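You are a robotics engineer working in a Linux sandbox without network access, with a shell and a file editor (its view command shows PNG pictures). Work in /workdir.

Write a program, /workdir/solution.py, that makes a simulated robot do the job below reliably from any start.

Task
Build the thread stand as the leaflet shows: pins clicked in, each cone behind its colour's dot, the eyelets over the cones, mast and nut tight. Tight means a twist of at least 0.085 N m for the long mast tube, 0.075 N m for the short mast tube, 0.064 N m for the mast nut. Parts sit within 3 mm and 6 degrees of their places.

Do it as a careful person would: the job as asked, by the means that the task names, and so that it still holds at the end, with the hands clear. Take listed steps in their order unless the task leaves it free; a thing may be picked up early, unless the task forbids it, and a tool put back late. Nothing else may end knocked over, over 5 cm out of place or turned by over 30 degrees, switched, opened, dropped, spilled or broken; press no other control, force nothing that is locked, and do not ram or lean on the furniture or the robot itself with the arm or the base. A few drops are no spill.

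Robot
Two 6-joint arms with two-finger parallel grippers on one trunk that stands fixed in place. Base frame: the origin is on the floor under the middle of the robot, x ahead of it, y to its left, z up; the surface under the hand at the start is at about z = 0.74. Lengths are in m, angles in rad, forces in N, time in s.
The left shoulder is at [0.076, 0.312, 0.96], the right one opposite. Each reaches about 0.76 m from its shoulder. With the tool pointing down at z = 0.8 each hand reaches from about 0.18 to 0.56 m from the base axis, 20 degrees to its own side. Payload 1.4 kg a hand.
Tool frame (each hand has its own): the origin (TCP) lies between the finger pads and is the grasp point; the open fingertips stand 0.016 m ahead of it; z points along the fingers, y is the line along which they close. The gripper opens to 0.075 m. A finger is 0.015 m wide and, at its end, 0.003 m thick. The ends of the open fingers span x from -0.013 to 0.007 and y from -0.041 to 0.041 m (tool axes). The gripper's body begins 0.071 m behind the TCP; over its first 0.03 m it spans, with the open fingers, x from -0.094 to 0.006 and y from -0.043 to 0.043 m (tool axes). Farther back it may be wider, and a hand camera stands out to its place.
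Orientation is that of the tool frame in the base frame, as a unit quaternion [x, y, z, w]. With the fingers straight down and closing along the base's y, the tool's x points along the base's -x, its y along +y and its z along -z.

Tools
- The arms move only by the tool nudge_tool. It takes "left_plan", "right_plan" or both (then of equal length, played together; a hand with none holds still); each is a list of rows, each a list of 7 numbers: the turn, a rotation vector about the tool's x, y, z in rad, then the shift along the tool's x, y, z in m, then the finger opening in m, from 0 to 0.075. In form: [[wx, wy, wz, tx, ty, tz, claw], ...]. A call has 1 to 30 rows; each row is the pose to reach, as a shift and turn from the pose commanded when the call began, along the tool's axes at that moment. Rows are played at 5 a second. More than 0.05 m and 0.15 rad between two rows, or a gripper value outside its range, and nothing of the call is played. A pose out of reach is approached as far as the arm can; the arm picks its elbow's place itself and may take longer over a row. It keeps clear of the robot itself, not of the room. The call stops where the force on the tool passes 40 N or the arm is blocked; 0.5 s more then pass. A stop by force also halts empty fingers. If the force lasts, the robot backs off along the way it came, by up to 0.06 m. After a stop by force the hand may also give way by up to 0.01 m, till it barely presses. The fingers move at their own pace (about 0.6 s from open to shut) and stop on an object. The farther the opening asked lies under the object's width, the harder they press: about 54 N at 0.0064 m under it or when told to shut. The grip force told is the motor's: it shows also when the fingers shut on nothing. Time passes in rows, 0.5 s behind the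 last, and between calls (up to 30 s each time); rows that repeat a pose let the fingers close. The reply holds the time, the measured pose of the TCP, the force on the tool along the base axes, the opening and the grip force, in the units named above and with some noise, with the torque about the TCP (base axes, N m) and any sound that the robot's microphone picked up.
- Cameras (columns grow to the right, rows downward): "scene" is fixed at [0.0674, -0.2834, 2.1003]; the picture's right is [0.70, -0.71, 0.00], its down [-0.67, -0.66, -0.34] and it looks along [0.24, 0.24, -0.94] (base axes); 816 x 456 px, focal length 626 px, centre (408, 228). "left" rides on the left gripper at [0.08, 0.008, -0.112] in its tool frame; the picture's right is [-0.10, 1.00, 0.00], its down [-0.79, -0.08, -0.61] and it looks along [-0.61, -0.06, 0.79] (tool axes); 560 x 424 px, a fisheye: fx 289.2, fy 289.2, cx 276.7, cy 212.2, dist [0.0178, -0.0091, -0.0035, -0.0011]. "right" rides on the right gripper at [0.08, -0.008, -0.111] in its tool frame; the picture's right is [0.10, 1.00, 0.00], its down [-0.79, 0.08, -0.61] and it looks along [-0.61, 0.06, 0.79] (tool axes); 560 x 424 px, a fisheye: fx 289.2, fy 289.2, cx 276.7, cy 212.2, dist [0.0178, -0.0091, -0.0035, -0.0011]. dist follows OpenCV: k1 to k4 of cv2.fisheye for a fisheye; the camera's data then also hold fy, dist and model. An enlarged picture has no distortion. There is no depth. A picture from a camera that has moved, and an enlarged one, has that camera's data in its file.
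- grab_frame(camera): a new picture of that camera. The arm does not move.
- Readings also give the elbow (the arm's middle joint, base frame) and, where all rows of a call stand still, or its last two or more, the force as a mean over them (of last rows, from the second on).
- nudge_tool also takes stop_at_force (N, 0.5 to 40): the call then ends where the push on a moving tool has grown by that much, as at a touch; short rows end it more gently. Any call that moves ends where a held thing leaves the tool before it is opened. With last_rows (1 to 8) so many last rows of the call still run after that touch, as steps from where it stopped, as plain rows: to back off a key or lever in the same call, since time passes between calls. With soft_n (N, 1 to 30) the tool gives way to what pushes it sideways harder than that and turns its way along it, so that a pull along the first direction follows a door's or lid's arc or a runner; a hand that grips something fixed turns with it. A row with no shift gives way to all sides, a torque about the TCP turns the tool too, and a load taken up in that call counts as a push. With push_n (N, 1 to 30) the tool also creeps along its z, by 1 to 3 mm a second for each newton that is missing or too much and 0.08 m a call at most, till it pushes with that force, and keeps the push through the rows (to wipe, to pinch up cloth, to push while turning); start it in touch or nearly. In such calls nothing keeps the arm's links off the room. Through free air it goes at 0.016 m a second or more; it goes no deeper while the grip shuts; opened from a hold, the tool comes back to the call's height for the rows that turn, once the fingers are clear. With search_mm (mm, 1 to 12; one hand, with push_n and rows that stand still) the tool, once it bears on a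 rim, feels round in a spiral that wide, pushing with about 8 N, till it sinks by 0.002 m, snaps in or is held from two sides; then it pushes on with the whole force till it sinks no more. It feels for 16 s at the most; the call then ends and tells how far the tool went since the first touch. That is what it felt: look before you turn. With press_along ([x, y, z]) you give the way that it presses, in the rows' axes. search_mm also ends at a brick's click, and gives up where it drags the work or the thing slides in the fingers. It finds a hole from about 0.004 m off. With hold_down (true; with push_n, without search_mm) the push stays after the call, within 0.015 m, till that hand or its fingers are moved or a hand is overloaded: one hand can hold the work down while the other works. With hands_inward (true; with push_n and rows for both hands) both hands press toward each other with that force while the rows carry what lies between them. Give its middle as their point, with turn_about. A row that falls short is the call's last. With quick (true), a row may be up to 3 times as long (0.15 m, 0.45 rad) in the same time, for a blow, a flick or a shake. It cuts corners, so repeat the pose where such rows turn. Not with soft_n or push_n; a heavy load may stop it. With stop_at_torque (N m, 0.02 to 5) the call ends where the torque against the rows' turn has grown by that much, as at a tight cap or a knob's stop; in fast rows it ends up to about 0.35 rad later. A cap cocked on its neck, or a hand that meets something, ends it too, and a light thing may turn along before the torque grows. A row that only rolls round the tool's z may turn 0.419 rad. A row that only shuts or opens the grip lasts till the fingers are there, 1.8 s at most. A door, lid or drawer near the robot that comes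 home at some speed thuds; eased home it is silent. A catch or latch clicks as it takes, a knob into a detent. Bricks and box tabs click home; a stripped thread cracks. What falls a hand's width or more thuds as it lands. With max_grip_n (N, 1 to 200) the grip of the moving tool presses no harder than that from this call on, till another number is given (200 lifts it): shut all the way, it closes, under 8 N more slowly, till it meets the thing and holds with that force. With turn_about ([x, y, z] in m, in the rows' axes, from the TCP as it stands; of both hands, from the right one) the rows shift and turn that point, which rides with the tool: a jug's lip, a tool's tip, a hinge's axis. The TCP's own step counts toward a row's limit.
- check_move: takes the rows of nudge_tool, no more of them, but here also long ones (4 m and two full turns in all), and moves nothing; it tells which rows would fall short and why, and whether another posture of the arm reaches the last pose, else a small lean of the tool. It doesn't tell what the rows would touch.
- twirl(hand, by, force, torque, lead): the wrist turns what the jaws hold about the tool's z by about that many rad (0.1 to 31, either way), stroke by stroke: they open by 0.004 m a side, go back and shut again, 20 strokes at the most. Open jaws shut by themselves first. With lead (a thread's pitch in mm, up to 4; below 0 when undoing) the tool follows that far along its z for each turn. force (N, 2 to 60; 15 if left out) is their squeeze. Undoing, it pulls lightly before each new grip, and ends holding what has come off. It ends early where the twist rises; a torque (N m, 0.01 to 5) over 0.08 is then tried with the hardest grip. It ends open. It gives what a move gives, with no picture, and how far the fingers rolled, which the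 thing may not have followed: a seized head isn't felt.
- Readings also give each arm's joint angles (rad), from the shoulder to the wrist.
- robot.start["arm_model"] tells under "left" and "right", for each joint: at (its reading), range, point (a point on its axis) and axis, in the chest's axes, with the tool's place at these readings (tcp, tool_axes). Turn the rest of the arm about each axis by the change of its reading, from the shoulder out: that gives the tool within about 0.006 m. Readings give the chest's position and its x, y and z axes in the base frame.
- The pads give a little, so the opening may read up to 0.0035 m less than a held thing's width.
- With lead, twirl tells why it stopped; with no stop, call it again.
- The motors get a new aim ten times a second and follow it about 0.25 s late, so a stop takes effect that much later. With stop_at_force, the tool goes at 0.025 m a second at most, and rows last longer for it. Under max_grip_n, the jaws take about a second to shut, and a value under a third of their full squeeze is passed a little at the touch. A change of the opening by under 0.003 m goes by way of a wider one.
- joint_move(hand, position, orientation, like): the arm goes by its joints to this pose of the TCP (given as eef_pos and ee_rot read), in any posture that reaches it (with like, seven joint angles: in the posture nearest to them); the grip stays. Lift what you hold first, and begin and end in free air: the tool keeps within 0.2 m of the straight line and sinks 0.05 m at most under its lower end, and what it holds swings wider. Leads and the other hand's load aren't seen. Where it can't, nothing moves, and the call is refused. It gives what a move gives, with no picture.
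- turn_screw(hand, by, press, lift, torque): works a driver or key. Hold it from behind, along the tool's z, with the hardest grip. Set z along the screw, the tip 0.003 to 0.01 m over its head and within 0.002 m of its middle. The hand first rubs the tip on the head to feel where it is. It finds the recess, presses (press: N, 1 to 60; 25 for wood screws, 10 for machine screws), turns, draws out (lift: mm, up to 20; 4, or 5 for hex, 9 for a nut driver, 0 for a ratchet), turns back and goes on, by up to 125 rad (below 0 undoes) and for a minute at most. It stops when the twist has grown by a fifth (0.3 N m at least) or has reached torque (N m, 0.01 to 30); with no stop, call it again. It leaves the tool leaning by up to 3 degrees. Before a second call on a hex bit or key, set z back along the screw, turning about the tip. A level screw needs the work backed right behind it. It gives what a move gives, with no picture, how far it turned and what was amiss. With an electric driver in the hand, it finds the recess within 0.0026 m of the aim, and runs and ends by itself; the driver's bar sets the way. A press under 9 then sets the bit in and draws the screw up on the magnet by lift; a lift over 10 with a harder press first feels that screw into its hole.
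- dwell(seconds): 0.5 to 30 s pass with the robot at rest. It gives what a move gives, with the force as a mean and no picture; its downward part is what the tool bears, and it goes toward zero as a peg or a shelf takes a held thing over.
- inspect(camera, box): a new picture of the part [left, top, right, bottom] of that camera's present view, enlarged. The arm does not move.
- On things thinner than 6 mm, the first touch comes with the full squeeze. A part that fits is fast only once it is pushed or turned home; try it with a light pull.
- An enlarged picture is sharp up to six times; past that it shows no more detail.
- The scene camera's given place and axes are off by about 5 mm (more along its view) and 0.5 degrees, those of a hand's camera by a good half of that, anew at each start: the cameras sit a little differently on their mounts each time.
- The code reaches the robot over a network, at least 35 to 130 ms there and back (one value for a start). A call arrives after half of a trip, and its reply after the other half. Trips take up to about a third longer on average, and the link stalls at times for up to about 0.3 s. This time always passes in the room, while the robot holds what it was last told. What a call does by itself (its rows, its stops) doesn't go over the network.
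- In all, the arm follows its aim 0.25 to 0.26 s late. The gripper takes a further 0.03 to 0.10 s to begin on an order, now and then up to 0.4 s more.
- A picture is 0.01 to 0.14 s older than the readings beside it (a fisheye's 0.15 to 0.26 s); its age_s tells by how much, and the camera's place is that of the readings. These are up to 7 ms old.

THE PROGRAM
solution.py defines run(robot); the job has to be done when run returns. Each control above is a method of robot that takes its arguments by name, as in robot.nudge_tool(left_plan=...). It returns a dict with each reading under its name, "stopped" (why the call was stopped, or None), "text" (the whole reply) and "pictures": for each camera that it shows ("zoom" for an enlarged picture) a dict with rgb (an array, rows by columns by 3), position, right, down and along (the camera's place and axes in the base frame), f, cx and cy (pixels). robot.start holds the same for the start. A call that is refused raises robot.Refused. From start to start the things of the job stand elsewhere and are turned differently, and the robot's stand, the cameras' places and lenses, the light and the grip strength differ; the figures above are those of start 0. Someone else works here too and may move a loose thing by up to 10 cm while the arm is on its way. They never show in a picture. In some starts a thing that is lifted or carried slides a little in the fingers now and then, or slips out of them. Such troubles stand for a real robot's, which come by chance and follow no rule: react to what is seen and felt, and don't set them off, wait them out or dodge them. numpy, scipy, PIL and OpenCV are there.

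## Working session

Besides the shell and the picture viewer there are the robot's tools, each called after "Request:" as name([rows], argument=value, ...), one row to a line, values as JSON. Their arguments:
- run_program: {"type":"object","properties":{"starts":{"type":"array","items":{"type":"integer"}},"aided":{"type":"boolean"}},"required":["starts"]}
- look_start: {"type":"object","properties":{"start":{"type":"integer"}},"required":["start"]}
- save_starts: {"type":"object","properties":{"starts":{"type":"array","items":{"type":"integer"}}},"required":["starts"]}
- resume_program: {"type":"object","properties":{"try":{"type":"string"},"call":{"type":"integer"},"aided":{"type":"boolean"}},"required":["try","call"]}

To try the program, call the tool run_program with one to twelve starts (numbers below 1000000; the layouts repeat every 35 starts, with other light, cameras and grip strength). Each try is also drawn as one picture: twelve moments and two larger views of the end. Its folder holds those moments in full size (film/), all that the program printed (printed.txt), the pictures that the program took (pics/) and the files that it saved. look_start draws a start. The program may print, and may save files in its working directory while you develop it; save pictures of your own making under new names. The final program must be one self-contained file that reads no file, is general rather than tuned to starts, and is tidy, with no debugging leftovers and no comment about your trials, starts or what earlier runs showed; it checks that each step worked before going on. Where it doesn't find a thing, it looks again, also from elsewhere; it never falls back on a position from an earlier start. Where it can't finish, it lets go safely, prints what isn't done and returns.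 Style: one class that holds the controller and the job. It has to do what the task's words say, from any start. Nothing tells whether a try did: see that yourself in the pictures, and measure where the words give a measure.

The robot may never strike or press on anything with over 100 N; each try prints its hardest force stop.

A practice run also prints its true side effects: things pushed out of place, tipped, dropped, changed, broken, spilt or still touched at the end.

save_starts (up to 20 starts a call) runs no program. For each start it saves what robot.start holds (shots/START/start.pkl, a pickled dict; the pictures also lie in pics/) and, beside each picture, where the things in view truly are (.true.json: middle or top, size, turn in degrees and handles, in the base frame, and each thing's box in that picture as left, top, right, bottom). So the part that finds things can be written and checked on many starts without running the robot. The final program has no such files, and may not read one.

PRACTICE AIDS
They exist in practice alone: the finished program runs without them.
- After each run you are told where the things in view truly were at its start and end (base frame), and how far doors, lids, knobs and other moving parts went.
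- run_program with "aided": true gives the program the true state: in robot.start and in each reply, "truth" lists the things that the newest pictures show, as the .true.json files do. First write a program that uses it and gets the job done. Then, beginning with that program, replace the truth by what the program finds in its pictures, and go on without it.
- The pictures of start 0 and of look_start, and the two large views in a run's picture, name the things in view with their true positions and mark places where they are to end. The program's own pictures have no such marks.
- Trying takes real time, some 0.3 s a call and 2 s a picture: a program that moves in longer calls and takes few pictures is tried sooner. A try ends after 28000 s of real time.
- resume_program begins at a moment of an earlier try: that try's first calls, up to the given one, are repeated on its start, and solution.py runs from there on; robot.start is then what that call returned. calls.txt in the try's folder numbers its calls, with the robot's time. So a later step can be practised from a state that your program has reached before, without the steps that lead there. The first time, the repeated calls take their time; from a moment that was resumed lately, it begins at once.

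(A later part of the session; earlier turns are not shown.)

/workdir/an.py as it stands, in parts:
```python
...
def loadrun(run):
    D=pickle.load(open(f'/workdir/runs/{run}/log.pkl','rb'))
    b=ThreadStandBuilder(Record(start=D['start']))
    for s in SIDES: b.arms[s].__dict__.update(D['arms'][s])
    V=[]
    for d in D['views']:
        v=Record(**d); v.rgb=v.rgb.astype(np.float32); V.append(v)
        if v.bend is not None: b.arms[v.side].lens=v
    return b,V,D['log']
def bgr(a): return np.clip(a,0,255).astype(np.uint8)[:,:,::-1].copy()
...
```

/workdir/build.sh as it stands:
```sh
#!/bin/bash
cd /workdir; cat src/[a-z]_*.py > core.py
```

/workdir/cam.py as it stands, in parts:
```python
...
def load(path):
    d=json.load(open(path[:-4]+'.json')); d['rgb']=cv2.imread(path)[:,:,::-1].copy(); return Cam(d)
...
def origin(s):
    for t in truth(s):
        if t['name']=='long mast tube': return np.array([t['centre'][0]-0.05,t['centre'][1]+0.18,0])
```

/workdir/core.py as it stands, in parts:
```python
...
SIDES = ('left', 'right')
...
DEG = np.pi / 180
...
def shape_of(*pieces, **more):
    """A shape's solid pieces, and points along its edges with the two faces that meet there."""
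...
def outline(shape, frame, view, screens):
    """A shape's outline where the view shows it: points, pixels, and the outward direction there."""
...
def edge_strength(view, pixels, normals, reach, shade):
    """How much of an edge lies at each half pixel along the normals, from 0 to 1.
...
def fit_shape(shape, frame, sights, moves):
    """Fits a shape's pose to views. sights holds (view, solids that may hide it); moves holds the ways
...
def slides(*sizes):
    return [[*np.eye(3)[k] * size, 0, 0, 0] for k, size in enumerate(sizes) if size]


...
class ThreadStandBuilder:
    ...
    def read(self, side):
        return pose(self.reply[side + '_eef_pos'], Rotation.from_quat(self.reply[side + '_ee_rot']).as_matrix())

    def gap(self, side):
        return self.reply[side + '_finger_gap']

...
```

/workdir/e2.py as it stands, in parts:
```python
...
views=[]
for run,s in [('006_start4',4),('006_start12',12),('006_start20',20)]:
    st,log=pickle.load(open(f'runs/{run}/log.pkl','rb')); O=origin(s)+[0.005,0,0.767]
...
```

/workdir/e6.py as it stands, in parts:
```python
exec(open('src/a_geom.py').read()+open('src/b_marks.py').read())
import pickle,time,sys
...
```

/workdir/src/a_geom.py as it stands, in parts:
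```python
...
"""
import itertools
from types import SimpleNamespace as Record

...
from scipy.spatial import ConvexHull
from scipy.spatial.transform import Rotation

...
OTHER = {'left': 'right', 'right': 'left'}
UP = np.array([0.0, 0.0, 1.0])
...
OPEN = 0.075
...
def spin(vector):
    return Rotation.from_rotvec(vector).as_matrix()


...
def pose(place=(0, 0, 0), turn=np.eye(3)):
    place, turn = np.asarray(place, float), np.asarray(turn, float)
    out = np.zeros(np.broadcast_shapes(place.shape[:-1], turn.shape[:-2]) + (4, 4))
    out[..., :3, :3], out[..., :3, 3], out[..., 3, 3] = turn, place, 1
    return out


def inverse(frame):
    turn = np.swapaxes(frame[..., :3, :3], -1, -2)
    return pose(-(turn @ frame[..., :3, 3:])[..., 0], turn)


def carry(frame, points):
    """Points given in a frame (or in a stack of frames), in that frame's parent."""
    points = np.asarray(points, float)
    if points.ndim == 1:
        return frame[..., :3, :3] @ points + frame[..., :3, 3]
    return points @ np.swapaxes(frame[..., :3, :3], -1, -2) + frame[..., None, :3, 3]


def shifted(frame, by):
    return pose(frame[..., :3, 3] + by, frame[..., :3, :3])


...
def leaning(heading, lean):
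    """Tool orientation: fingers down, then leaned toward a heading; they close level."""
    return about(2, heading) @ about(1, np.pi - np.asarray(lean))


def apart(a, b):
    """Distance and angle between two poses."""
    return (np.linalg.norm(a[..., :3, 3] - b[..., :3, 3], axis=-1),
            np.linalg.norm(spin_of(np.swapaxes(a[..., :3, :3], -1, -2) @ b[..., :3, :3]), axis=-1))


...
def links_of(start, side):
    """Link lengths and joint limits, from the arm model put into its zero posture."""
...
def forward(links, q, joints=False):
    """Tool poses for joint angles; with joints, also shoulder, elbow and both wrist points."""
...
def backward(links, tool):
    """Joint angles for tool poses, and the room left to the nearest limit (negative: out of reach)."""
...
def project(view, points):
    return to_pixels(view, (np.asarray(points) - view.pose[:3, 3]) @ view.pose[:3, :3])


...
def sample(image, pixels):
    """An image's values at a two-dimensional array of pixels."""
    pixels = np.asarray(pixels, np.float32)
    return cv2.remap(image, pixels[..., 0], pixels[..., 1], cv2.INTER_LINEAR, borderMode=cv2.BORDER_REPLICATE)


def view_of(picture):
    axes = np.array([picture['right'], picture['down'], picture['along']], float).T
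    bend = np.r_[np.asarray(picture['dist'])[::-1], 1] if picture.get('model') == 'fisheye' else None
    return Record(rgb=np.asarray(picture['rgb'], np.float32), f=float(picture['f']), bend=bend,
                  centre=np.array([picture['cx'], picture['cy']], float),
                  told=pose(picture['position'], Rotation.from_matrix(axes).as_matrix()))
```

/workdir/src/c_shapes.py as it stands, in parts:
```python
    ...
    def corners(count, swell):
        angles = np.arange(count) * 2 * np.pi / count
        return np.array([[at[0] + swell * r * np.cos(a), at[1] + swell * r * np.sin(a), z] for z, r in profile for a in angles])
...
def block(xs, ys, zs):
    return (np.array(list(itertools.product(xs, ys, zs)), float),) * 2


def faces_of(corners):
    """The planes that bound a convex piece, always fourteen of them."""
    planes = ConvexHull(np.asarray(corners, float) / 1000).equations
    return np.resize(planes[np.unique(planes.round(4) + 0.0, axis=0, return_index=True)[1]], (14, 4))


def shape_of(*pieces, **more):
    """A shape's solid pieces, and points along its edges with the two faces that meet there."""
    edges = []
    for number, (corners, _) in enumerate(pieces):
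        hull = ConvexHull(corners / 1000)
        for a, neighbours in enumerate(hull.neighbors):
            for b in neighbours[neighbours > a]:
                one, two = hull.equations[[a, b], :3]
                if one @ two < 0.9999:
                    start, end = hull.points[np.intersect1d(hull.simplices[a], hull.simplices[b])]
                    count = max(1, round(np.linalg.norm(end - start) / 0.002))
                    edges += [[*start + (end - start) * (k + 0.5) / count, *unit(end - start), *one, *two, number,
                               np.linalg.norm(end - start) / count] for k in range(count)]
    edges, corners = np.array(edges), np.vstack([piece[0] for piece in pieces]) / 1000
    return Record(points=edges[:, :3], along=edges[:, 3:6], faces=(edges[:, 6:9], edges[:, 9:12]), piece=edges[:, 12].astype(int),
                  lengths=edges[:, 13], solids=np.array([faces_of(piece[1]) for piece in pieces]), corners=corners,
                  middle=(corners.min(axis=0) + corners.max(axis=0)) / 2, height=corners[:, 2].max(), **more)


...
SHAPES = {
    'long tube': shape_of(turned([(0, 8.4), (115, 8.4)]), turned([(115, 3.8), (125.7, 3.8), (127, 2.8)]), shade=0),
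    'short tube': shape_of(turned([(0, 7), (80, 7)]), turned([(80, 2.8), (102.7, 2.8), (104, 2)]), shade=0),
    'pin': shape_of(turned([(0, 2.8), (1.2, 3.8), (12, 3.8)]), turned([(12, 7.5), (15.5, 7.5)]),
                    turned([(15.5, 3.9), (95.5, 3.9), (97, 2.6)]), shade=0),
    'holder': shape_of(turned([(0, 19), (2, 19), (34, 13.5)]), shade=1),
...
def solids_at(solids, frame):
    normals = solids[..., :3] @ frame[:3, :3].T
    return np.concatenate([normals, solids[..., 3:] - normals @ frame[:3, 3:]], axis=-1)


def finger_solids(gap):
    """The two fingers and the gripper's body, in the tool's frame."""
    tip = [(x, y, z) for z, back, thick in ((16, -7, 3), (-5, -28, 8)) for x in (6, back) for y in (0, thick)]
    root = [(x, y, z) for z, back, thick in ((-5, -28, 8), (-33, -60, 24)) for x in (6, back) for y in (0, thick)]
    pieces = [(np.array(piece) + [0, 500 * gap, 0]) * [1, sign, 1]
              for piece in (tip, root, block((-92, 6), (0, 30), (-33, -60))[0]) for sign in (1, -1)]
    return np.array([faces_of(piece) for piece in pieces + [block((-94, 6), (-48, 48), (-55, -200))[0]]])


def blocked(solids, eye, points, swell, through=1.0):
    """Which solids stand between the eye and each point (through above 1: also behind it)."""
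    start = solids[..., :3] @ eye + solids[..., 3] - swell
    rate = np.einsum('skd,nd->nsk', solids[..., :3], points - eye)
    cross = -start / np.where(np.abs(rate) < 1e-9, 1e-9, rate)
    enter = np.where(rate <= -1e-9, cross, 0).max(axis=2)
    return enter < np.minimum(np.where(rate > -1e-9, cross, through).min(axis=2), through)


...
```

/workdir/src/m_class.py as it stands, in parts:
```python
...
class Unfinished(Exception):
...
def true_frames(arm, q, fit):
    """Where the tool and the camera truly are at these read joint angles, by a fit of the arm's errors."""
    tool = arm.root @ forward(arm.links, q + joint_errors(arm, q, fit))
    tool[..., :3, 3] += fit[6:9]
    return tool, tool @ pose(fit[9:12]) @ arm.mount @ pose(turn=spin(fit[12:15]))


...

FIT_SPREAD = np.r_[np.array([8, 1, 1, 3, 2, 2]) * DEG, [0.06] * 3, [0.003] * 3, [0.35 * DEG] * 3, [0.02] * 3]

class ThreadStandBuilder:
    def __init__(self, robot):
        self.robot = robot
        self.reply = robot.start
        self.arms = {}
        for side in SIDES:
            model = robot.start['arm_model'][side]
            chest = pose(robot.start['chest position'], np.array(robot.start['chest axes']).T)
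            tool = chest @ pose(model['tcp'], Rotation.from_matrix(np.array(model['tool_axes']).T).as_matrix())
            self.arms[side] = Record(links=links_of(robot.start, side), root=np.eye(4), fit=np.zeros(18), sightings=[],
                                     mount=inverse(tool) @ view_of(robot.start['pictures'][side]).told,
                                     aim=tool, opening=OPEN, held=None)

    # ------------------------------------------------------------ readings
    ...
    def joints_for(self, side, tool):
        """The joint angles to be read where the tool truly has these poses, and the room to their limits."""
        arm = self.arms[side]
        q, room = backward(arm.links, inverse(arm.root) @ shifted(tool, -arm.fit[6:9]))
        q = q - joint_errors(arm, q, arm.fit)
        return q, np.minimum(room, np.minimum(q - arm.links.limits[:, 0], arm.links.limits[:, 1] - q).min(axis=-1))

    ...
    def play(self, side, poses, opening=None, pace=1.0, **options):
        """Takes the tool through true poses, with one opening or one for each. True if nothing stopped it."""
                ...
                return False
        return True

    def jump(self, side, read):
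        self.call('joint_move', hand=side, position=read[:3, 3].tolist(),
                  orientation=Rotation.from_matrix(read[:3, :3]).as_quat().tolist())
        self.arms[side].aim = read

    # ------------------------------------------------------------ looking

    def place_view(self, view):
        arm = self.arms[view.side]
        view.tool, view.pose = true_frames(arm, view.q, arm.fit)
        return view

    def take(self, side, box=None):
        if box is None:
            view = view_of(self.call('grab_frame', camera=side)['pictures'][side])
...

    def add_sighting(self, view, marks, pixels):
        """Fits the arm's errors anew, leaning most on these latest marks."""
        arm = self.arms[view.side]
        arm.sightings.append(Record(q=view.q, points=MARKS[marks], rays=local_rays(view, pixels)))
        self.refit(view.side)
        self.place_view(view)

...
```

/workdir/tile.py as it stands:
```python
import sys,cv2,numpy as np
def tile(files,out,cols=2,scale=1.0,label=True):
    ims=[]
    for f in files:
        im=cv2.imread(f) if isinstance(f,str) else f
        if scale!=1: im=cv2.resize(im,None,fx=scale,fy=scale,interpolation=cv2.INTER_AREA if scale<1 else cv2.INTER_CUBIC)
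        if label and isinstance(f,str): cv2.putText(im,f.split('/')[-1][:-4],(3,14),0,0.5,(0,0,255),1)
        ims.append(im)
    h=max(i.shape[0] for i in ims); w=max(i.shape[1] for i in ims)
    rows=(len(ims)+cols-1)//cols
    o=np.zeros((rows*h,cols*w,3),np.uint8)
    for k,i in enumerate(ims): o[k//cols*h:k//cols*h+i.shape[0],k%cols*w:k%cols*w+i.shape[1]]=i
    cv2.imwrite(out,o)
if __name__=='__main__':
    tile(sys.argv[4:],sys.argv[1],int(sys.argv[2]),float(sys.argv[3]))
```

View /tmp/t1.png

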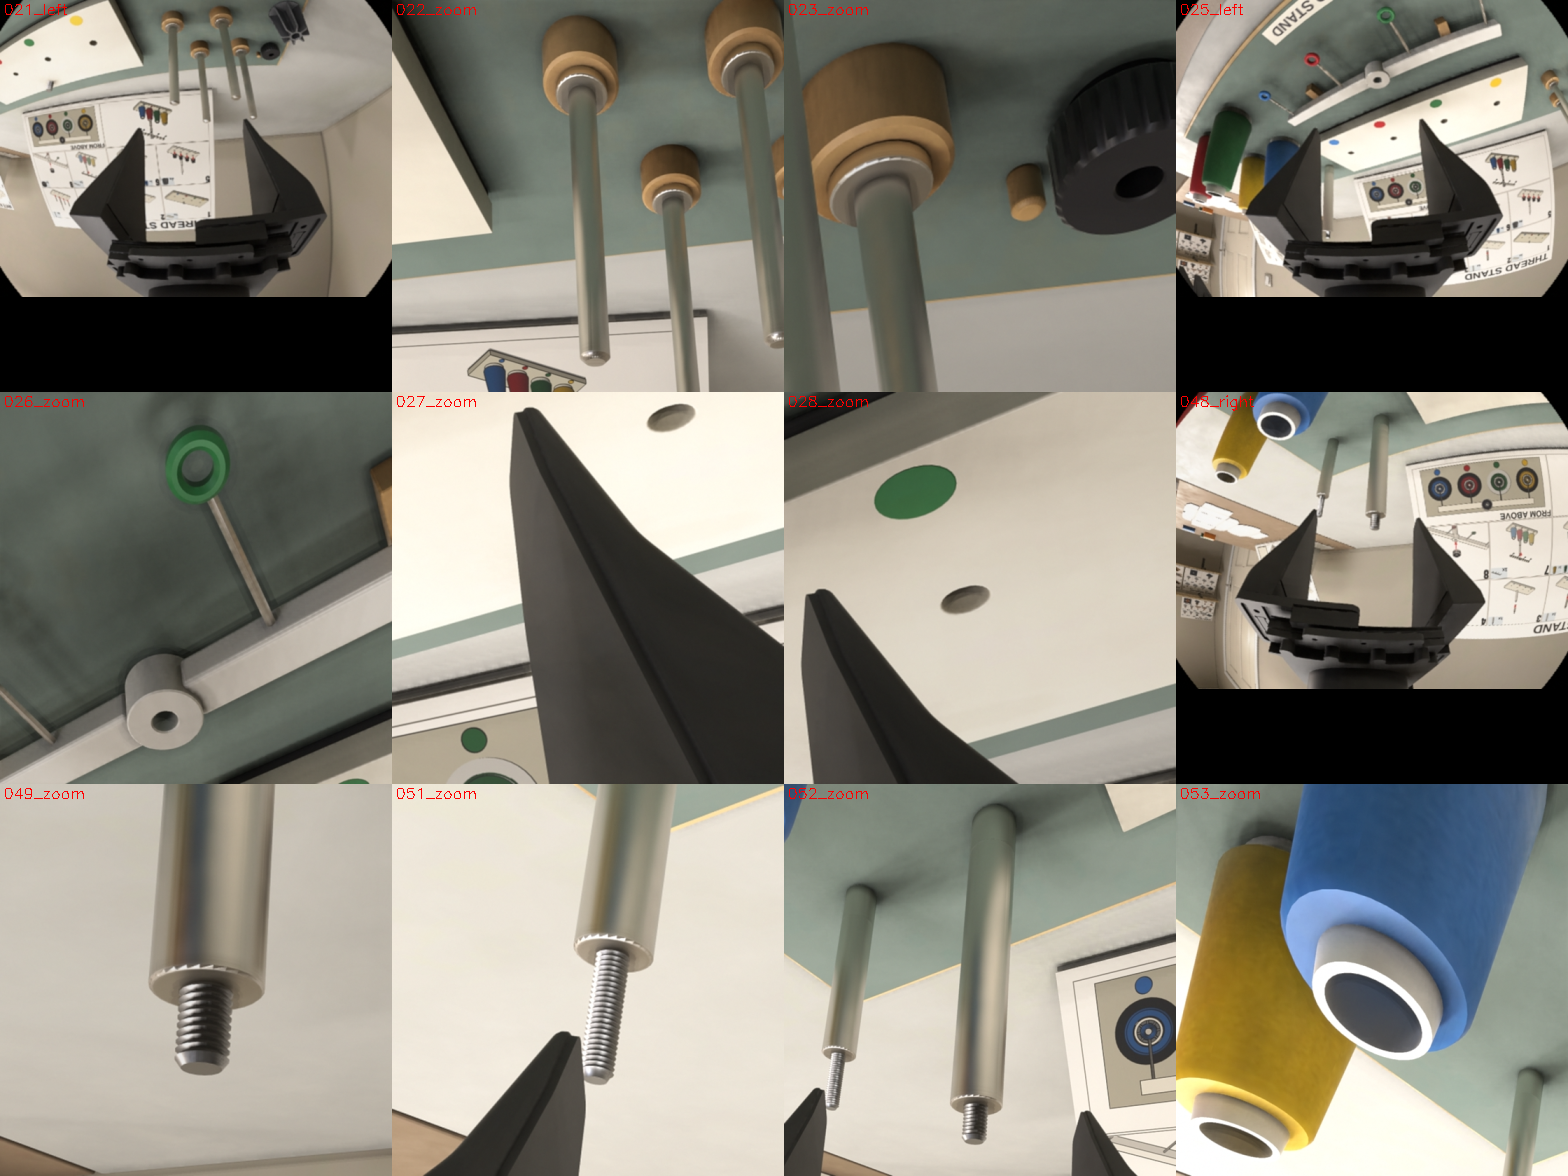

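```bash
cd /workdir; cat > f1.py <<'E'
from an import *
# fingers as seen in the told tool frame, on the plane through the front edge
ims=[]
for s in [0,1,2,3]:
    st=pickle.load(open(f'shots/{s}/start.pkl','rb')); b=ThreadStandBuilder(Record(start=st))
    for side in SIDES:
        v=view_of(st['pictures'][side]); v.pose=b.arms[side].mount
        c=project(v,[[0,-0.0375,0.0],[0,0.0375,0.0]])
        for k in range(2):
            x,y=c[k]; g=np.mgrid[-45:45:0.25,-35:35:0.25][::-1].transpose(1,2,0)+[x,y]
            im=bgr(255*(sample(v.rgb,g)/255)**0.6)
            sg=(-1,1)[k]
            P=np.array([(x_,sg*(37.5+y_),z) for z,back,th in((16,-7,3),(-5,-28,8)) for x_ in (6,back) for y_ in (0,th)])/1000
            for p in project(v,P): cv2.circle(im,tuple(np.rint((p-g[0,0])*4).astype(int)),2,(0,0,255),-1)
            ims.append(im)
    if s==0: print(b.arms['left'].mount,b.arms['right'].mount)
tile(ims[:12],'/tmp/t1.png',6,0.9)
E
python f1.py
```

```text
[[-0.098 -0.787 -0.608  0.08 ]
 [ 0.995 -0.078 -0.06   0.008]
 [-0.001 -0.611  0.791 -0.111]
 [ 0.     0.     0.     1.   ]] [[ 0.097 -0.788 -0.608  0.08 ]
 [ 0.995  0.076  0.06  -0.008]
 [-0.001 -0.611  0.791 -0.112]
 [ 0.     0.     0.     1.   ]]
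```

View /tmp/t1.png

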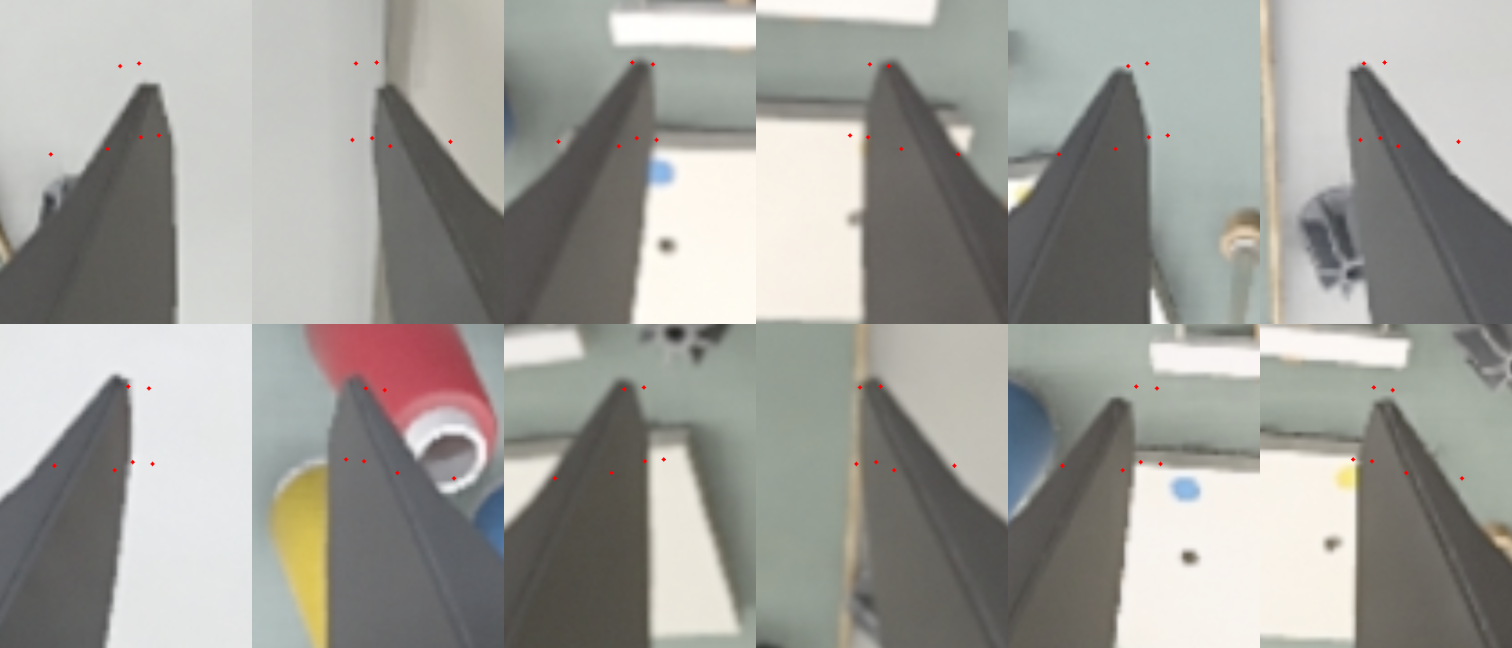

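```bash
cd /workdir; cat > f2.py <<'E'
from an import *
V=[]
for s in range(35):
    st=pickle.load(open(f'shots/{s}/start.pkl','rb')); b=ThreadStandBuilder(Record(start=st))
    for side in SIDES:
        v=view_of(st['pictures'][side]); v.pose=b.arms[side].mount; v.side=side; v.gap=st[side+'_finger_gap']; V.append(v)
print(np.mean([v.gap for v in V]),np.std([v.gap for v in V]))
def shape(p):
    xa,xc,y0,t,t2,zt=p
    return shape_of(*[(np.array([(x,sg*(y0+y),z) for z,back,th in((zt,xa,t),(-15,xc,t2)) for x in (6,back) for y in (0,th)],float),)*2 for sg in(1,-1)],shade=1)
p=np.array([-7,-38,38.5,2.5,11,16.])
for it in range(4):
    S=shape(p); F=[]; A=[];B=[]
    Sd=[shape(p+0.05*np.eye(6)[k]) for k in range(6)]
    for v in V:
        r=fit_shape(S,np.eye(4),[(v,[])],slides(.003,.003,.003)); F.append(r)
        ln=outline(S,r.frame,v,[])
        keep=carry(inverse(r.frame),ln.points)[:,2]>-0.0145
        st=edge_strength(v,ln.pixels,ln.normals,3,1); off=(np.arange(13)-6)/2
        w=(st**3).sum(1); d=(st**3@off)/(w+1e-9); ok=keep&(st.max(1)>0.5)
        loc=carry(inverse(r.frame),ln.points); idx=[np.argmin(np.linalg.norm(S.points-q,axis=1)) for q in loc]
        J=[]
        for k in range(6):
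            near=[np.argmin(np.linalg.norm(Sd[k].points-S.points[i],axis=1)+np.linalg.norm(Sd[k].along*np.sign(Sd[k].along@S.along[i])[:,None]-S.along[i],axis=1)) for i in idx]
            J.append(((project(v,carry(r.frame,Sd[k].points[near]))-ln.pixels)*ln.normals).sum(1)/0.05)
        T=np.array([((project(v,ln.points+np.eye(3)[k]*1e-4)-ln.pixels)*ln.normals).sum(1)*10 for k in range(3)]).T[ok]
        J=np.array(J).T[ok]; d=d[ok]; Pm=np.eye(len(d))-T@np.linalg.pinv(T)
        A.append(Pm@J);B.append(Pm@d)
    O=np.array([r.frame[:3,3] for r in F])*1000
    print(p,'mean',O.mean(0),'L',O[::2].mean(0),'R',O[1::2].mean(0),'sd',O.std(0),'share',np.mean([r.share for r in F]),np.min([r.share for r in F]))
    A=np.vstack(A);B=np.concatenate(B); print('rms',B.std())
    p=p+np.linalg.solve(A.T@A+np.diag([3,3,1e4,3,3,1e4]),A.T@B)
ims=[]
for v,r in list(zip(V,F))[:6]:
    ln=outline(S,r.frame,v,[])
    for x,y in project(v,[[0,-0.0375,0.0],[0,0.0375,0.0]]):
        g=np.mgrid[-45:45:0.25,-35:35:0.25][::-1].transpose(1,2,0)+[x,y]
        im=bgr(255*(sample(v.rgb,g)/255)**0.6)
        for q in ln.pixels: cv2.circle(im,tuple(np.rint((q-g[0,0])*4).astype(int)),1,(0,0,255),-1)
        ims.append(im)
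tile(ims,'/tmp/t1.png',6,0.9)
print(O.round(1)[:20].T)
E
time python f2.py
```

```text
0.07500142857142858 0.0001398906278315393
[ -7.  -38.   38.5   2.5  11.   16. ] mean [-1.235 -0.673  0.273] L [-1.202 -0.74  -0.029] R [-1.269 -0.606  0.574] sd [2.216 1.94  1.94 ] share 0.4453251710030173 0.38119650742286504
rms 1.192969847462767
[ -6.587 -30.175  38.501   2.016   8.795  16.003] mean [-0.912 -0.683  0.734] L [-0.876 -0.631  0.831] R [-0.948 -0.734  0.637] sd [2.225 1.928 2.614] share 0.6177489778316865 0.5424934348324297
rms 0.44428329735275474
[ -6.464 -29.49   38.501   2.297   8.279  16.003] mean [-0.879 -0.68   0.685] L [-0.837 -0.616  0.834] R [-0.92  -0.745  0.537] sd [2.224 1.926 2.57 ] share 0.6209854003363107 0.5460085743225813
rms 0.3646558714892567
[ -6.426 -29.469  38.501   2.343   8.245  16.003] mean [-0.888 -0.68   0.718] L [-0.845 -0.616  0.856] R [-0.931 -0.744  0.58 ] sd [2.224 1.926 2.576] share 0.620519741550868 0.5464692332928279
rms 0.36298000958447685
[[-4.4  0.4 -1.6 -0.8  0.9  0.6 -2.1 -2.9 -0.6 -1.6  0.8 -3.6 -0.1 -2.1 -1.1  0.1  1.2  3.7  1.3  1.6]
 [ 2.4  0.9 -2.4 -3.  -0.8 -1.6  3.8 -3.8 -1.5 -3.  -2.8  0.1  0.1 -0.  -0.8  2.7  1.6  0.2  3.7 -1.6]
 [ 0.4  0.2  2.   3.6  0.8 -2.8  4.6  3.1  1.   4.7 -1.   0.2 -2.1  1.3  1.4  1.4 -0.1 -2.1 -5.  -3. ]]
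real	0m34.525s
user	0m59.356s
sys	0m2.116s
```

View /tmp/t1.png

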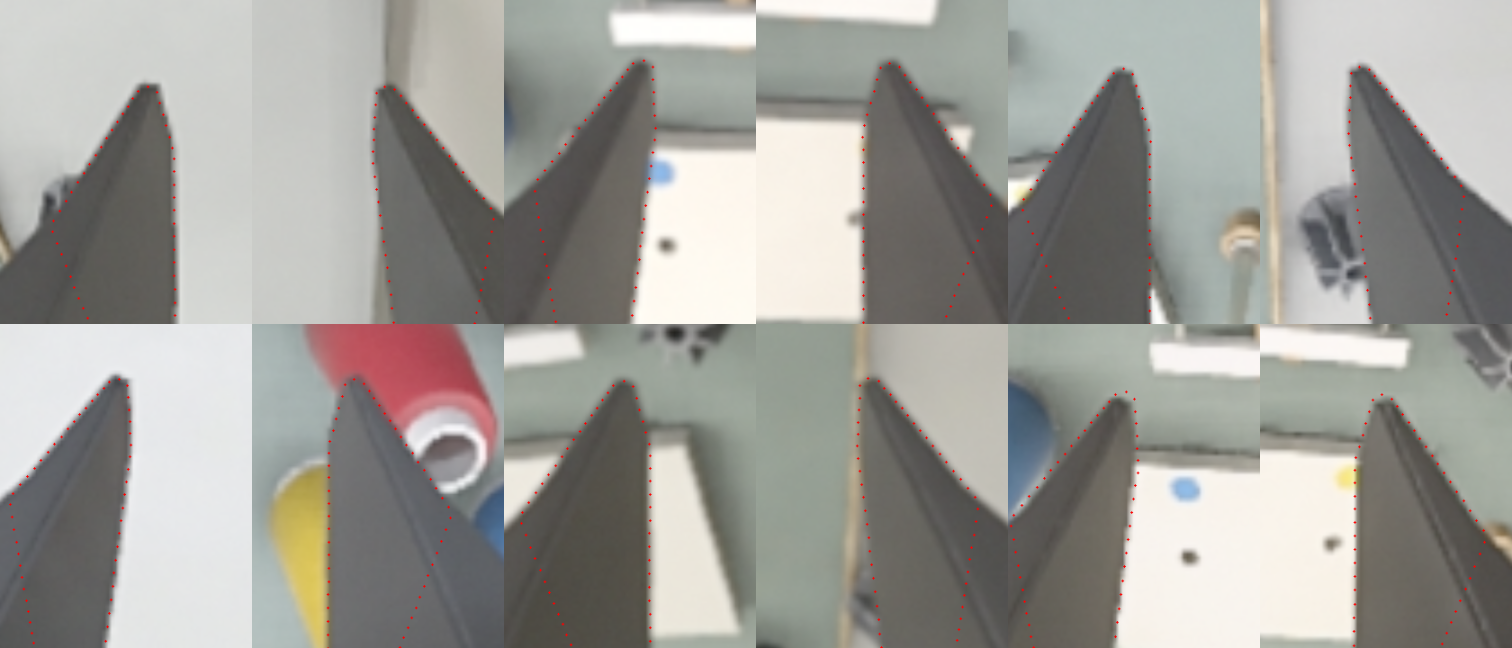

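```bash
cd /workdir; cat > k1.py <<'E'
from an import *
import cam
st=pickle.load(open('shots/0/start.pkl','rb')); b=ThreadStandBuilder(Record(start=st))
O=sorted({tuple((cam.origin(s)[:2]+[0.005,0]).round(3)) for s in range(35)}); 
from collections import Counter
print(Counter(tuple((cam.origin(s)[:2]+[0.005,0]).round(3).tolist()) for s in range(35)))
print(np.degrees(b.arms['left'].links.limits))
H=np.arange(-180,181,5)*DEG
def rng(side,p,lean,m=4):
    q,r=backward(b.arms[side].links,pose(p,leaning(H,lean*DEG))); ok=r>m*DEG
    best=(0,0,0);i=0
    while i<len(H):
        j=i
        while j<len(H) and ok[j]: j+=1
        if j-i>best[0]: best=(j-i,H[i]/DEG,H[j-1]/DEG)
        i=j+1
    return '%4d..%4d'%(round(best[1]),round(best[2])) if best[0] else '    --    '
for o in [(0.505,-0.13),(0.505,-0.03),(0.505,0.07),(0.405,-0.13),(0.405,-0.03),(0.355,0.0)]:
  for z in (0.10,0.15,0.216):
    print(o,z,' | '.join(' '.join(rng(s,[o[0]+0.045,o[1],0.769+z],l) for l in (15,30,45,60,75)) for s in SIDES))
E
python k1.py
```

```text
Counter({(0.405, 0.02): 7, (0.505, -0.08): 5, (0.405, -0.03): 4, (0.455, -0.03): 4, (0.505, -0.03): 2, (0.455, 0.02): 2, (0.405, 0.07): 2, (0.505, 0.02): 2, (0.455, 0.07): 2, (0.505, -0.13): 1, (0.505, 0.07): 1, (0.355, -0.03): 1, (0.455, -0.08): 1, (0.405, -0.13): 1})
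[[-173.  148.]
 [ -88.  118.]
 [   2.  175.]
 [ -88.   88.]
 [ -88.   88.]
 [-118.  118.]]
(0.505, -0.13) 0.1     --         --      -55.. -30  -85..   5  -95..  15 |  -30..  65  -55..  95  -60..  95  -60..  95  -55..  95
(0.505, -0.13) 0.15     --         --         --      -80..   0  -95..  10 |     --      -45..  85  -55..  90  -55..  95  -55..  90
(0.505, -0.13) 0.216     --         --         --      -70.. -10  -90..  10 |     --      -20..  60  -40..  80  -50..  85  -50..  90
(0.505, -0.03) 0.1     --      -40.. -25  -85..  20  -95..  30 -100..  30 |     --      -20..  75  -35..  95  -40.. 100  -40.. 100
(0.505, -0.03) 0.15     --         --      -80..  10  -95..  25 -100..  30 |     --       -5..  60  -30..  85  -35..  95  -40.. 100
(0.505, -0.03) 0.216     --         --      -65..  -5  -85..  20  -95..  30 |     --         --      -15..  75  -30..  90  -35..  95
(0.505, 0.07) 0.1     --      -85..  35  -95..  45 -100..  45  -95..  45 |     --         --       -5..  80  -20..  95  -25.. 100
(0.505, 0.07) 0.15     --      -75..  25  -90..  40  -95..  45  -95..  45 |     --         --        5..  70  -15..  90  -25.. 100
(0.505, 0.07) 0.216     --      -35.. -15  -80..  30  -90..  40  -95..  45 |     --         --       30..  40  -10..  80  -20..  95
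(0.405, -0.13) 0.1     --      -75.. -20 -105..  10 -110..  15 -115..  20 |  -85.. 135  -80.. 125  -70.. 115  -60.. 105  -50..  95
(0.405, -0.13) 0.15     --         --     -100..   0 -110..  15 -115..  20 |  -85.. 135  -70.. 120  -65.. 110  -60.. 105  -50..  95
(0.405, -0.13) 0.216     --         --      -85.. -10 -100..   5 -110..  15 |  -45..  90  -55.. 100  -55.. 100  -50.. 100  -45..  95
(0.405, -0.03) 0.1 -110..  30 -120..  40 -120..  40 -120..  40 -115..  35 |  -75.. 145  -60.. 130  -55.. 120  -45.. 115  -40.. 110
(0.405, -0.03) 0.15     --     -110..  30 -115..  35 -115..  35 -115..  35 |  -50.. 120  -50.. 120  -45.. 115  -45.. 115  -40.. 110
(0.405, -0.03) 0.216     --      -85..   5 -105..  25 -110..  30 -110..  30 |     --      -30.. 100  -35.. 105  -40.. 105  -35.. 105
(0.355, 0.0) 0.1 -150..  70 -145..  60 -130..  50 -125..  40 -115..  35 |  -70.. 150  -60.. 145  -50.. 130  -40.. 125  -35.. 115
(0.355, 0.0) 0.15 -140..  60 -130..  50 -125..  45 -120..  40 -115..  35 |  -60.. 140  -50.. 130  -45.. 125  -40.. 120  -35.. 115
(0.355, 0.0) 0.216  -90..   5 -110..  30 -115..  30 -115..  30 -115..  30 |   -5..  90  -30.. 110  -30.. 115  -30.. 115  -30.. 115
```

```bash
cd /workdir; python - <<'E'
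import re
s=open('src/c_shapes.py').read()
a=s.index('def finger_solids'); b=s.index('def blocked')
s=s[:a]+'''def wedge(*sections):
    """The corners of a piece of a finger, from sections given as (z, back edge, thickness)."""
    return np.array([(x, y, z) for z, back, thick in sections for x in (7, back) for y in (0, thick)], float)


FINGER = [wedge((16, -7, 3.5), (-15, -30, 10)), wedge((-15, -30, 10), (-35, -64, 28)), wedge((-35, -64, 28), (-45, -92, 30), (-56, -92, 30))]
BODY = [block(*spans)[0] for spans in (((-94, 7), (-48, 48), (-55, -90)), ((-74, -14), (-30, 30), (-90, -200)),
                                       ((-14, 70), (-12, 12), (-112, -135)), ((66, 100), (-24, 24), (-100, -142)))]
FINGERTIPS = shape_of(*[((wedge((16.5, -6.4, 2.3), (-14.5, -29.5, 8.2)).clip(None, [6, 99, 99]) + [-0.7, 38.5, 0]) * [1, sign, 1],) * 2
                        for sign in (1, -1)], shade=1)
FINGERTIPS.lengths[FINGERTIPS.points[:, 2] < -0.014] = 0


@functools.lru_cache(maxsize=None)
def gripper_at(gap_mm):
    pieces = [(piece + [0, gap_mm / 2, 0]) * [1, sign, 1] for piece in FINGER for sign in (1, -1)] + BODY
    return Record(solids=np.array([faces_of(piece) for piece in pieces]), corners=np.vstack(pieces) / 1000)


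def gripper(gap):
    """The fingers and the gripper's body in the tool's frame, as solids and as their corners."""
    return gripper_at(int(round(gap * 1000)))


'''+s[b:]
open('src/c_shapes.py','w').write(s)
s=open('src/a_geom.py').read().replace('import itertools\n','import functools\nimport itertools\n'); open('src/a_geom.py','w').write(s)
E
./build.sh; cat > g1.py <<'E'
from an import *
b,V,L=loadrun('007_start4')
ims=[]
for v in [v for v in V if hasattr(v,'other')][::2]:
    im=bgr(255*(v.rgb/255)**0.6)
    for piece in [(p+[0,v.othergap*500,0])*[1,s,1] for p in FINGER for s in (1,-1)]+BODY:
        P=project(v,carry(v.other,piece/1000)).astype(np.float32); cv2.polylines(im,[cv2.convexHull(P).astype(int)],True,(0,0,255),1)
    ims.append(im)
tile(ims[:4],'/tmp/t1.png',4,0.75)
E
python g1.py
```

```text
(no output)
```

View /tmp/t1.png

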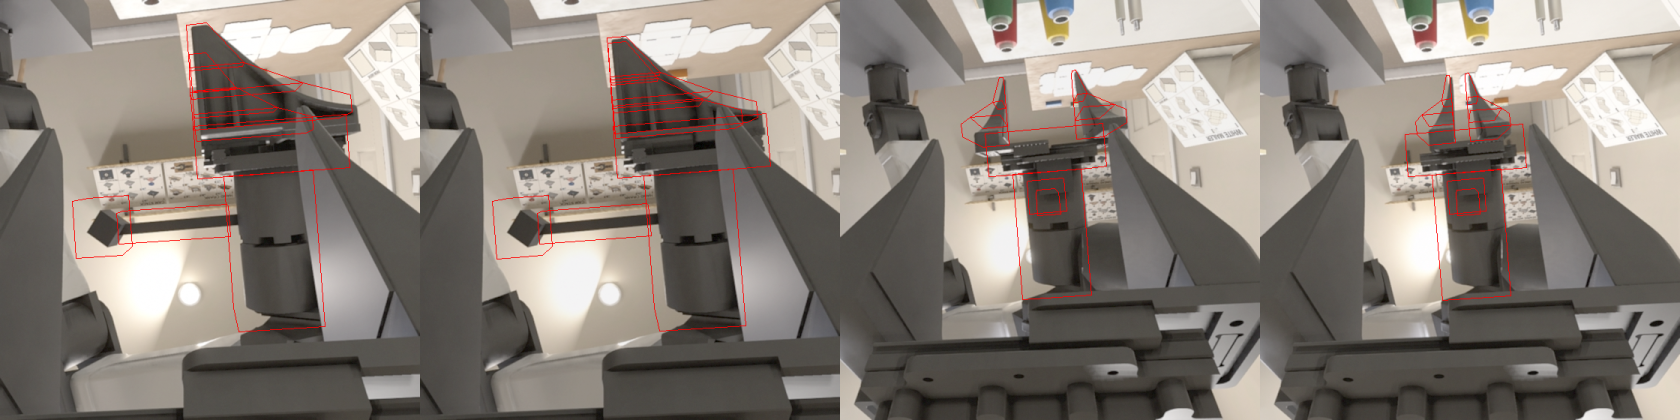

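```bash
cd /workdir; python - <<'E'
s=open('src/c_shapes.py').read()
s=s.replace("((66, 100), (-24, 24), (-100, -142))","((66, 100), (-22, 22), (-104, -140))")
s=s.replace("""    return Record(points=edges[:, :3], along""","""    cloud = edges[np.unique(np.rint(edges[:, :3] / 0.006), axis=0, return_index=True)[1], :3]
    return Record(cloud=cloud, points=edges[:, :3], along""")
s=s.replace('''def wedge(''','''def outside(solids, points):
    """How far points lie outside the nearest of some solids (negative: inside)."""
    planes = solids.reshape(-1, 4)
    heights = points @ planes[:, :3].T + planes[:, 3]
    return heights.reshape(heights.shape[:-1] + solids.shape[:2]).max(axis=-1).min(axis=-1)


BOARD, TABLE = -0.018, -0.029
BENCH = shape_of(block((-190, 110), (-320, 320), (-29, -18)), block((-48, 58), (-136, 136), (-18, 0)))
GROUND = np.vstack([BENCH.solids, [faces_of(block((-900, 900), (-900, 900), (-200, -29))[0])]])


def wedge(''')
s=s.replace('''@functools.lru_cache''','''HAND_BALLS = np.array([(0, 0, -5, 45), (-20, 22, -55, 40), (-20, -22, -55, 40), (-65, 22, -60, 40), (-65, -22, -60, 40),
                       (-44, 0, -120, 35), (-44, 0, -160, 35), (20, 0, -123, 20), (50, 0, -123, 20), (83, 0, -122, 25)]) / 1000


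@functools.lru_cache''')
open('src/c_shapes.py','w').write(s)

s=open('src/m_class.py').read()
s=s.replace("return tool, tool @ pose(fit[9:12]) @ arm.mount @ pose(turn=spin(fit[12:15]))","return tool, tool @ pose(fit[9:12], spin(fit[12:15])) @ arm.eye")
s=s.replace("[0.06] * 3, [0.003] * 3,","[0.06] * 3, [0.0004] * 3,")
s=s.replace("""            self.arms[side] = Record(links=links_of(robot.start, side), root=np.eye(4), fit=np.zeros(18), sightings=[],
                                     mount=inverse(tool) @ view_of(robot.start['pictures'][side]).told,
                                     aim=tool, opening=OPEN, held=None)
""","""            mount = inverse(tool) @ view_of(robot.start['pictures'][side]).told
            self.arms[side] = Record(links=links_of(robot.start, side), root=np.eye(4), fit=np.zeros(18), sightings=[],
                                     mount=mount, eye=mount, aim=tool, opening=OPEN, held=None)
        self.parts = []
""")
s=s.replace('''FIT_SPREAD = np''','''def link_balls(arm, q):
    """Points along the arm from the elbow to the wrist."""
    chain = carry(arm.root, forward(arm.links, q, joints=True)[1]) + arm.fit[6:9]
    mix = np.array([[0.5, 0.5, 0, 0], [0, 1, 0, 0], [0, 0.75, 0.25, 0], [0, 0.5, 0.5, 0], [0, 0.25, 0.75, 0], [0, 0, 1, 0], [0, 0, 0, 1]])
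    return mix @ chain


LINK_RADIUS, FAR = 0.045, 0.03
FIT_SPREAD = np''')
s=s.replace('''    # ------------------------------------------------------------ looking
''','''    def settle(self, side, tool, within=0.0004, tries=4):
        """Goes to a pose and makes up for what the soft joints leave over."""
        aim = tool
        for _ in range(tries):
            if not self.play(side, [aim, aim]):
                return False
            reached = self.tool(side)
            miss = tool[:3, 3] - reached[:3, 3]
            if np.linalg.norm(miss) < within:
                break
            aim = shifted(aim, 0.8 * miss)
        return True

    # ------------------------------------------------------------ planning

    def surroundings(self, side, skip=()):
        """What a hand has to keep clear of: balls, and big solids."""
        arm, other = self.arms[side], self.arms[OTHER[side]]
        clouds = [BENCH.cloud] + [carry(self.frame_of(part), SHAPES[part.kind].cloud) for part in self.parts
                                  if part is not arm.held and not any(part is one for one in skip)]
        balls = [np.pad(np.vstack(clouds), ((0, 0), (0, 1))),
                 np.c_[carry(self.aim(OTHER[side]), HAND_BALLS[:, :3]), HAND_BALLS[:, 3] + 0.015],
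                 np.pad(link_balls(other, backward(other.links, other.aim)[0]), ((0, 0), (0, 1)), constant_values=LINK_RADIUS + 0.02)]
        trunk = solids_at(faces_of(block((-300, 135), (-450, 450), (0, 880))[0]), shifted(arm.root, arm.fit[6:9]))
        return Record(balls=np.vstack(balls), solids=np.vstack([GROUND, [trunk]]))

    def frame_of(self, part):
        for side, arm in self.arms.items():
            if arm.held is part:
                return self.tool(side) @ part.grip
        return part.frame

    def clearance(self, side, tools, gap, around, load=None):
        """How near the arm comes to anything at each of these poses, up to FAR. load is (kind, pose in the tool)."""
        solids, corners = gripper(gap).solids, gripper(gap).corners
        if load:
            solids = np.vstack([solids, solids_at(SHAPES[load[0]].solids, load[1])])
            corners = np.vstack([corners, carry(load[1], SHAPES[load[0]].cloud[::3])])
        centres, radii = around.balls[:, :3], around.balls[:, 3]
        low, high = corners.min(axis=0) - FAR, corners.max(axis=0) + FAR
        elbows = link_balls(self.arms[side], self.joints_for(side, tools)[0])
        coarse = around.balls[(radii > 0) | (np.arange(len(radii)) % 9 == 0)]
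        rooms = []
        for tool, links in zip(tools, elbows):
            local = (centres - tool[:3, 3]) @ tool[:3, :3]
            near = (np.abs(local - (low + high) / 2) < (high - low) / 2 + radii[:, None]).all(axis=1)
            rooms.append(min((outside(solids, local[near]) - radii[near]).min(initial=FAR),
                             outside(around.solids, carry(tool, corners)).min(),
                             (cdist(links, coarse[:, :3]) - coarse[:, 3]).min() - LINK_RADIUS))
        return np.array(rooms)

    def travel(self, side, goal, opening=None):
        """Takes the hand through free air to a pose, round whatever is in the way."""
        arm = self.arms[side]
        around, load = self.surroundings(side), arm.held and (arm.held.kind, arm.held.grip)
        gap = max(self.gap(side), opening or 0)
        ends = np.array([self.aim(side), goal])
        first, last = backward(arm.links, arm.aim)[0], self.joints_for(side, goal)[0]
        tight = self.clearance(side, ends, gap, around, load) - 0.002

        def poses(q):
            return true_frames(arm, q, arm.fit)[0]

        def leg(a, b, step):
            distance, angle = apart(*poses(np.array([a, b])))
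            count = int(max(distance / 0.045, angle / 0.135, np.abs(b - a).max() / 0.16) / step) + 1
            return poses(np.linspace(a, b, count + 1)[1:])

        def free(a, b):
            tools = leg(a, b, 0.35)
            away = np.linalg.norm(tools[:, None, :3, 3] - ends[:, :3, 3], axis=2)
            needed = np.minimum((tight + 0.2 * away).min(axis=1), 0.022)
            return all((self.clearance(side, tools[k::5], gap, around, load) >= needed[k::5]).all() for k in range(min(5, len(tools))))

        def vias(end, count):
            random = np.random.default_rng(1)
            shifts = np.outer([0.03, 0.06, 0.1, 0.15], UP), np.outer([-0.04, -0.08, -0.13], end[:3, 2])
            tools = [shifted(end, np.vstack(shifts))]
            if count:
                places = end[:3, 3] + random.normal([-0.05, 0, 0.1], [0.07, 0.1, 0.06], (count, 3))
                tools.append(pose(places, spin(random.normal(0, 0.4, (count, 3))) @ end[:3, :3]))
            q, room = self.joints_for(side, np.vstack(tools))
            return list(q[room > 0.02])

        for count in (0, 30, 150):
            outs, ins = [first] + vias(ends[0], count), [last] + vias(ends[1], count)
            known = {}
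            ways = sorted(itertools.product(range(len(outs)), range(len(ins))), key=lambda way: sum(
                np.abs(b - a).max() + 0.1 * np.any(a != b) for a, b in itertools.pairwise([first, outs[way[0]], ins[way[1]], last])))
            for i, j in ways:
                legs = ((('out', i), first, outs[i]), (('in', j), ins[j], last), ((i, j), outs[i], ins[j]))
                legs = [(key, a, b) for key, a, b in legs if np.any(a != b)]
                if all(known[key] if key in known else known.setdefault(key, free(a, b)) for key, a, b in legs):
                    rows = [tool for _, a, b in legs for tool in (*leg(a, b, 1), poses(b))]
                    return self.play(side, rows or [goal], opening)
                if len(known) > 400:
                    break
        raise Unfinished('found no free way for the %s hand' % side)

    # ------------------------------------------------------------ looking
''')
s=s.replace('''    def add_sighting(''','''    def find_fingertips(self, view):
        """Learns from a picture of the open fingers how the camera really sits on the hand."""
        arm = self.arms[view.side]
        fit = fit_shape(FINGERTIPS, np.eye(4), [(Record(**{**vars(view), 'pose': arm.mount}), [])], slides(0.003, 0.003, 0.003))
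        arm.eye = inverse(fit.frame) @ arm.mount
        return fit

    def add_sighting(''')
open('src/m_class.py','w').write(s)
s=open('src/a_geom.py').read().replace('from scipy.spatial.transform','from scipy.spatial.distance import cdist\nfrom scipy.spatial.transform'); open('src/a_geom.py','w').write(s)
E
./build.sh; python -V; cat > f3.py <<'E'
from an import *
O=[]
for s in range(35):
    st=pickle.load(open(f'shots/{s}/start.pkl','rb')); b=ThreadStandBuilder(Record(start=st))
    for side in SIDES:
        v=view_of(st['pictures'][side]); v.side=side; r=b.find_fingertips(v); O.append([*r.frame[:3,3]*1000,r.share])
O=np.array(O); print(O.mean(0),O.std(0),np.sort(O[:,3])[:8])
for run in ['006_start4','007_start4']:
  try:
    D=pickle.load(open(f'runs/{run}/log.pkl','rb')); b=ThreadStandBuilder(Record(start=D['start']))
    for d in D['views']:
        v=Record(**d); v.rgb=v.rgb.astype(np.float32)
        if v.gap>0.074:
            r=b.find_fingertips(v)
            if r.seen>10: print(v.side,v.bend is None,r.frame[:3,3]*1000,round(r.share,2),round(r.seen))
  except Exception as e: print(run,repr(e))
E
python f3.py
```

```text
Python 3.13.15
[-0.167 -0.683  0.619  0.907] [2.229 1.927 2.796 0.033] [0.78  0.822 0.832 0.836 0.848 0.853 0.854 0.862]
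006_start4 TypeError('tuple indices must be integers or slices, not str')
left False [ 0.027 -1.48   0.574] 0.9 73
left False [-0.019 -1.48   0.75 ] 0.89 73
left False [ 0.064 -1.47   0.61 ] 0.9 73
left False [ 0.191 -1.425  0.612] 0.88 73
left False [ 0.012 -1.508  0.687] 0.91 73
left False [ 0.151 -1.387  0.373] 0.86 73
left False [ 0.061 -1.466  0.678] 0.87 73
left False [ 0.042 -1.527  0.482] 0.91 73
left False [ 0.041 -1.478  0.701] 0.89 73
left True [-0.116 -1.239  0.42 ] 0.64 36
left True [-0.682 -1.011  1.362] 0.7 25
right False [-0.759 -2.995  5.272] 0.89 73
right False [-0.79  -3.053  4.712] 0.91 73
right False [-0.919 -3.045  4.565] 0.87 73
right False [-0.771 -3.043  4.596] 0.91 73
right False [-0.896 -3.001  4.497] 0.93 73
right False [-0.754 -3.083  4.764] 0.81 73
right False [-0.819 -3.069  4.454] 0.91 73
right False [-0.961 -3.014  4.297] 0.92 73
right True [ 1.212 -1.782  1.954] 0.72 22
right True [-0.969 -2.73   4.507] 0.9 41
left True [-0.703 -1.572  1.375] 0.52 73
right False [-0.852 -3.005  4.564] 0.92 73
right True [-1.006 -2.75   4.448] 0.87 74
left True [-0.911 -1.725  1.471] 0.53 73
left True [-0.186 -1.285  0.918] 0.76 75
right False [-0.786 -3.069  4.522] 0.78 73
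right True [-0.987 -2.787  4.479] 0.73 74
left True [-0.16  -1.266  0.718] 0.8 75
left True [-0.191 -1.262  0.876] 0.71 75
right False [-0.813 -3.03   4.482] 0.92 73
right True [-0.98  -2.756  4.327] 0.86 74
```

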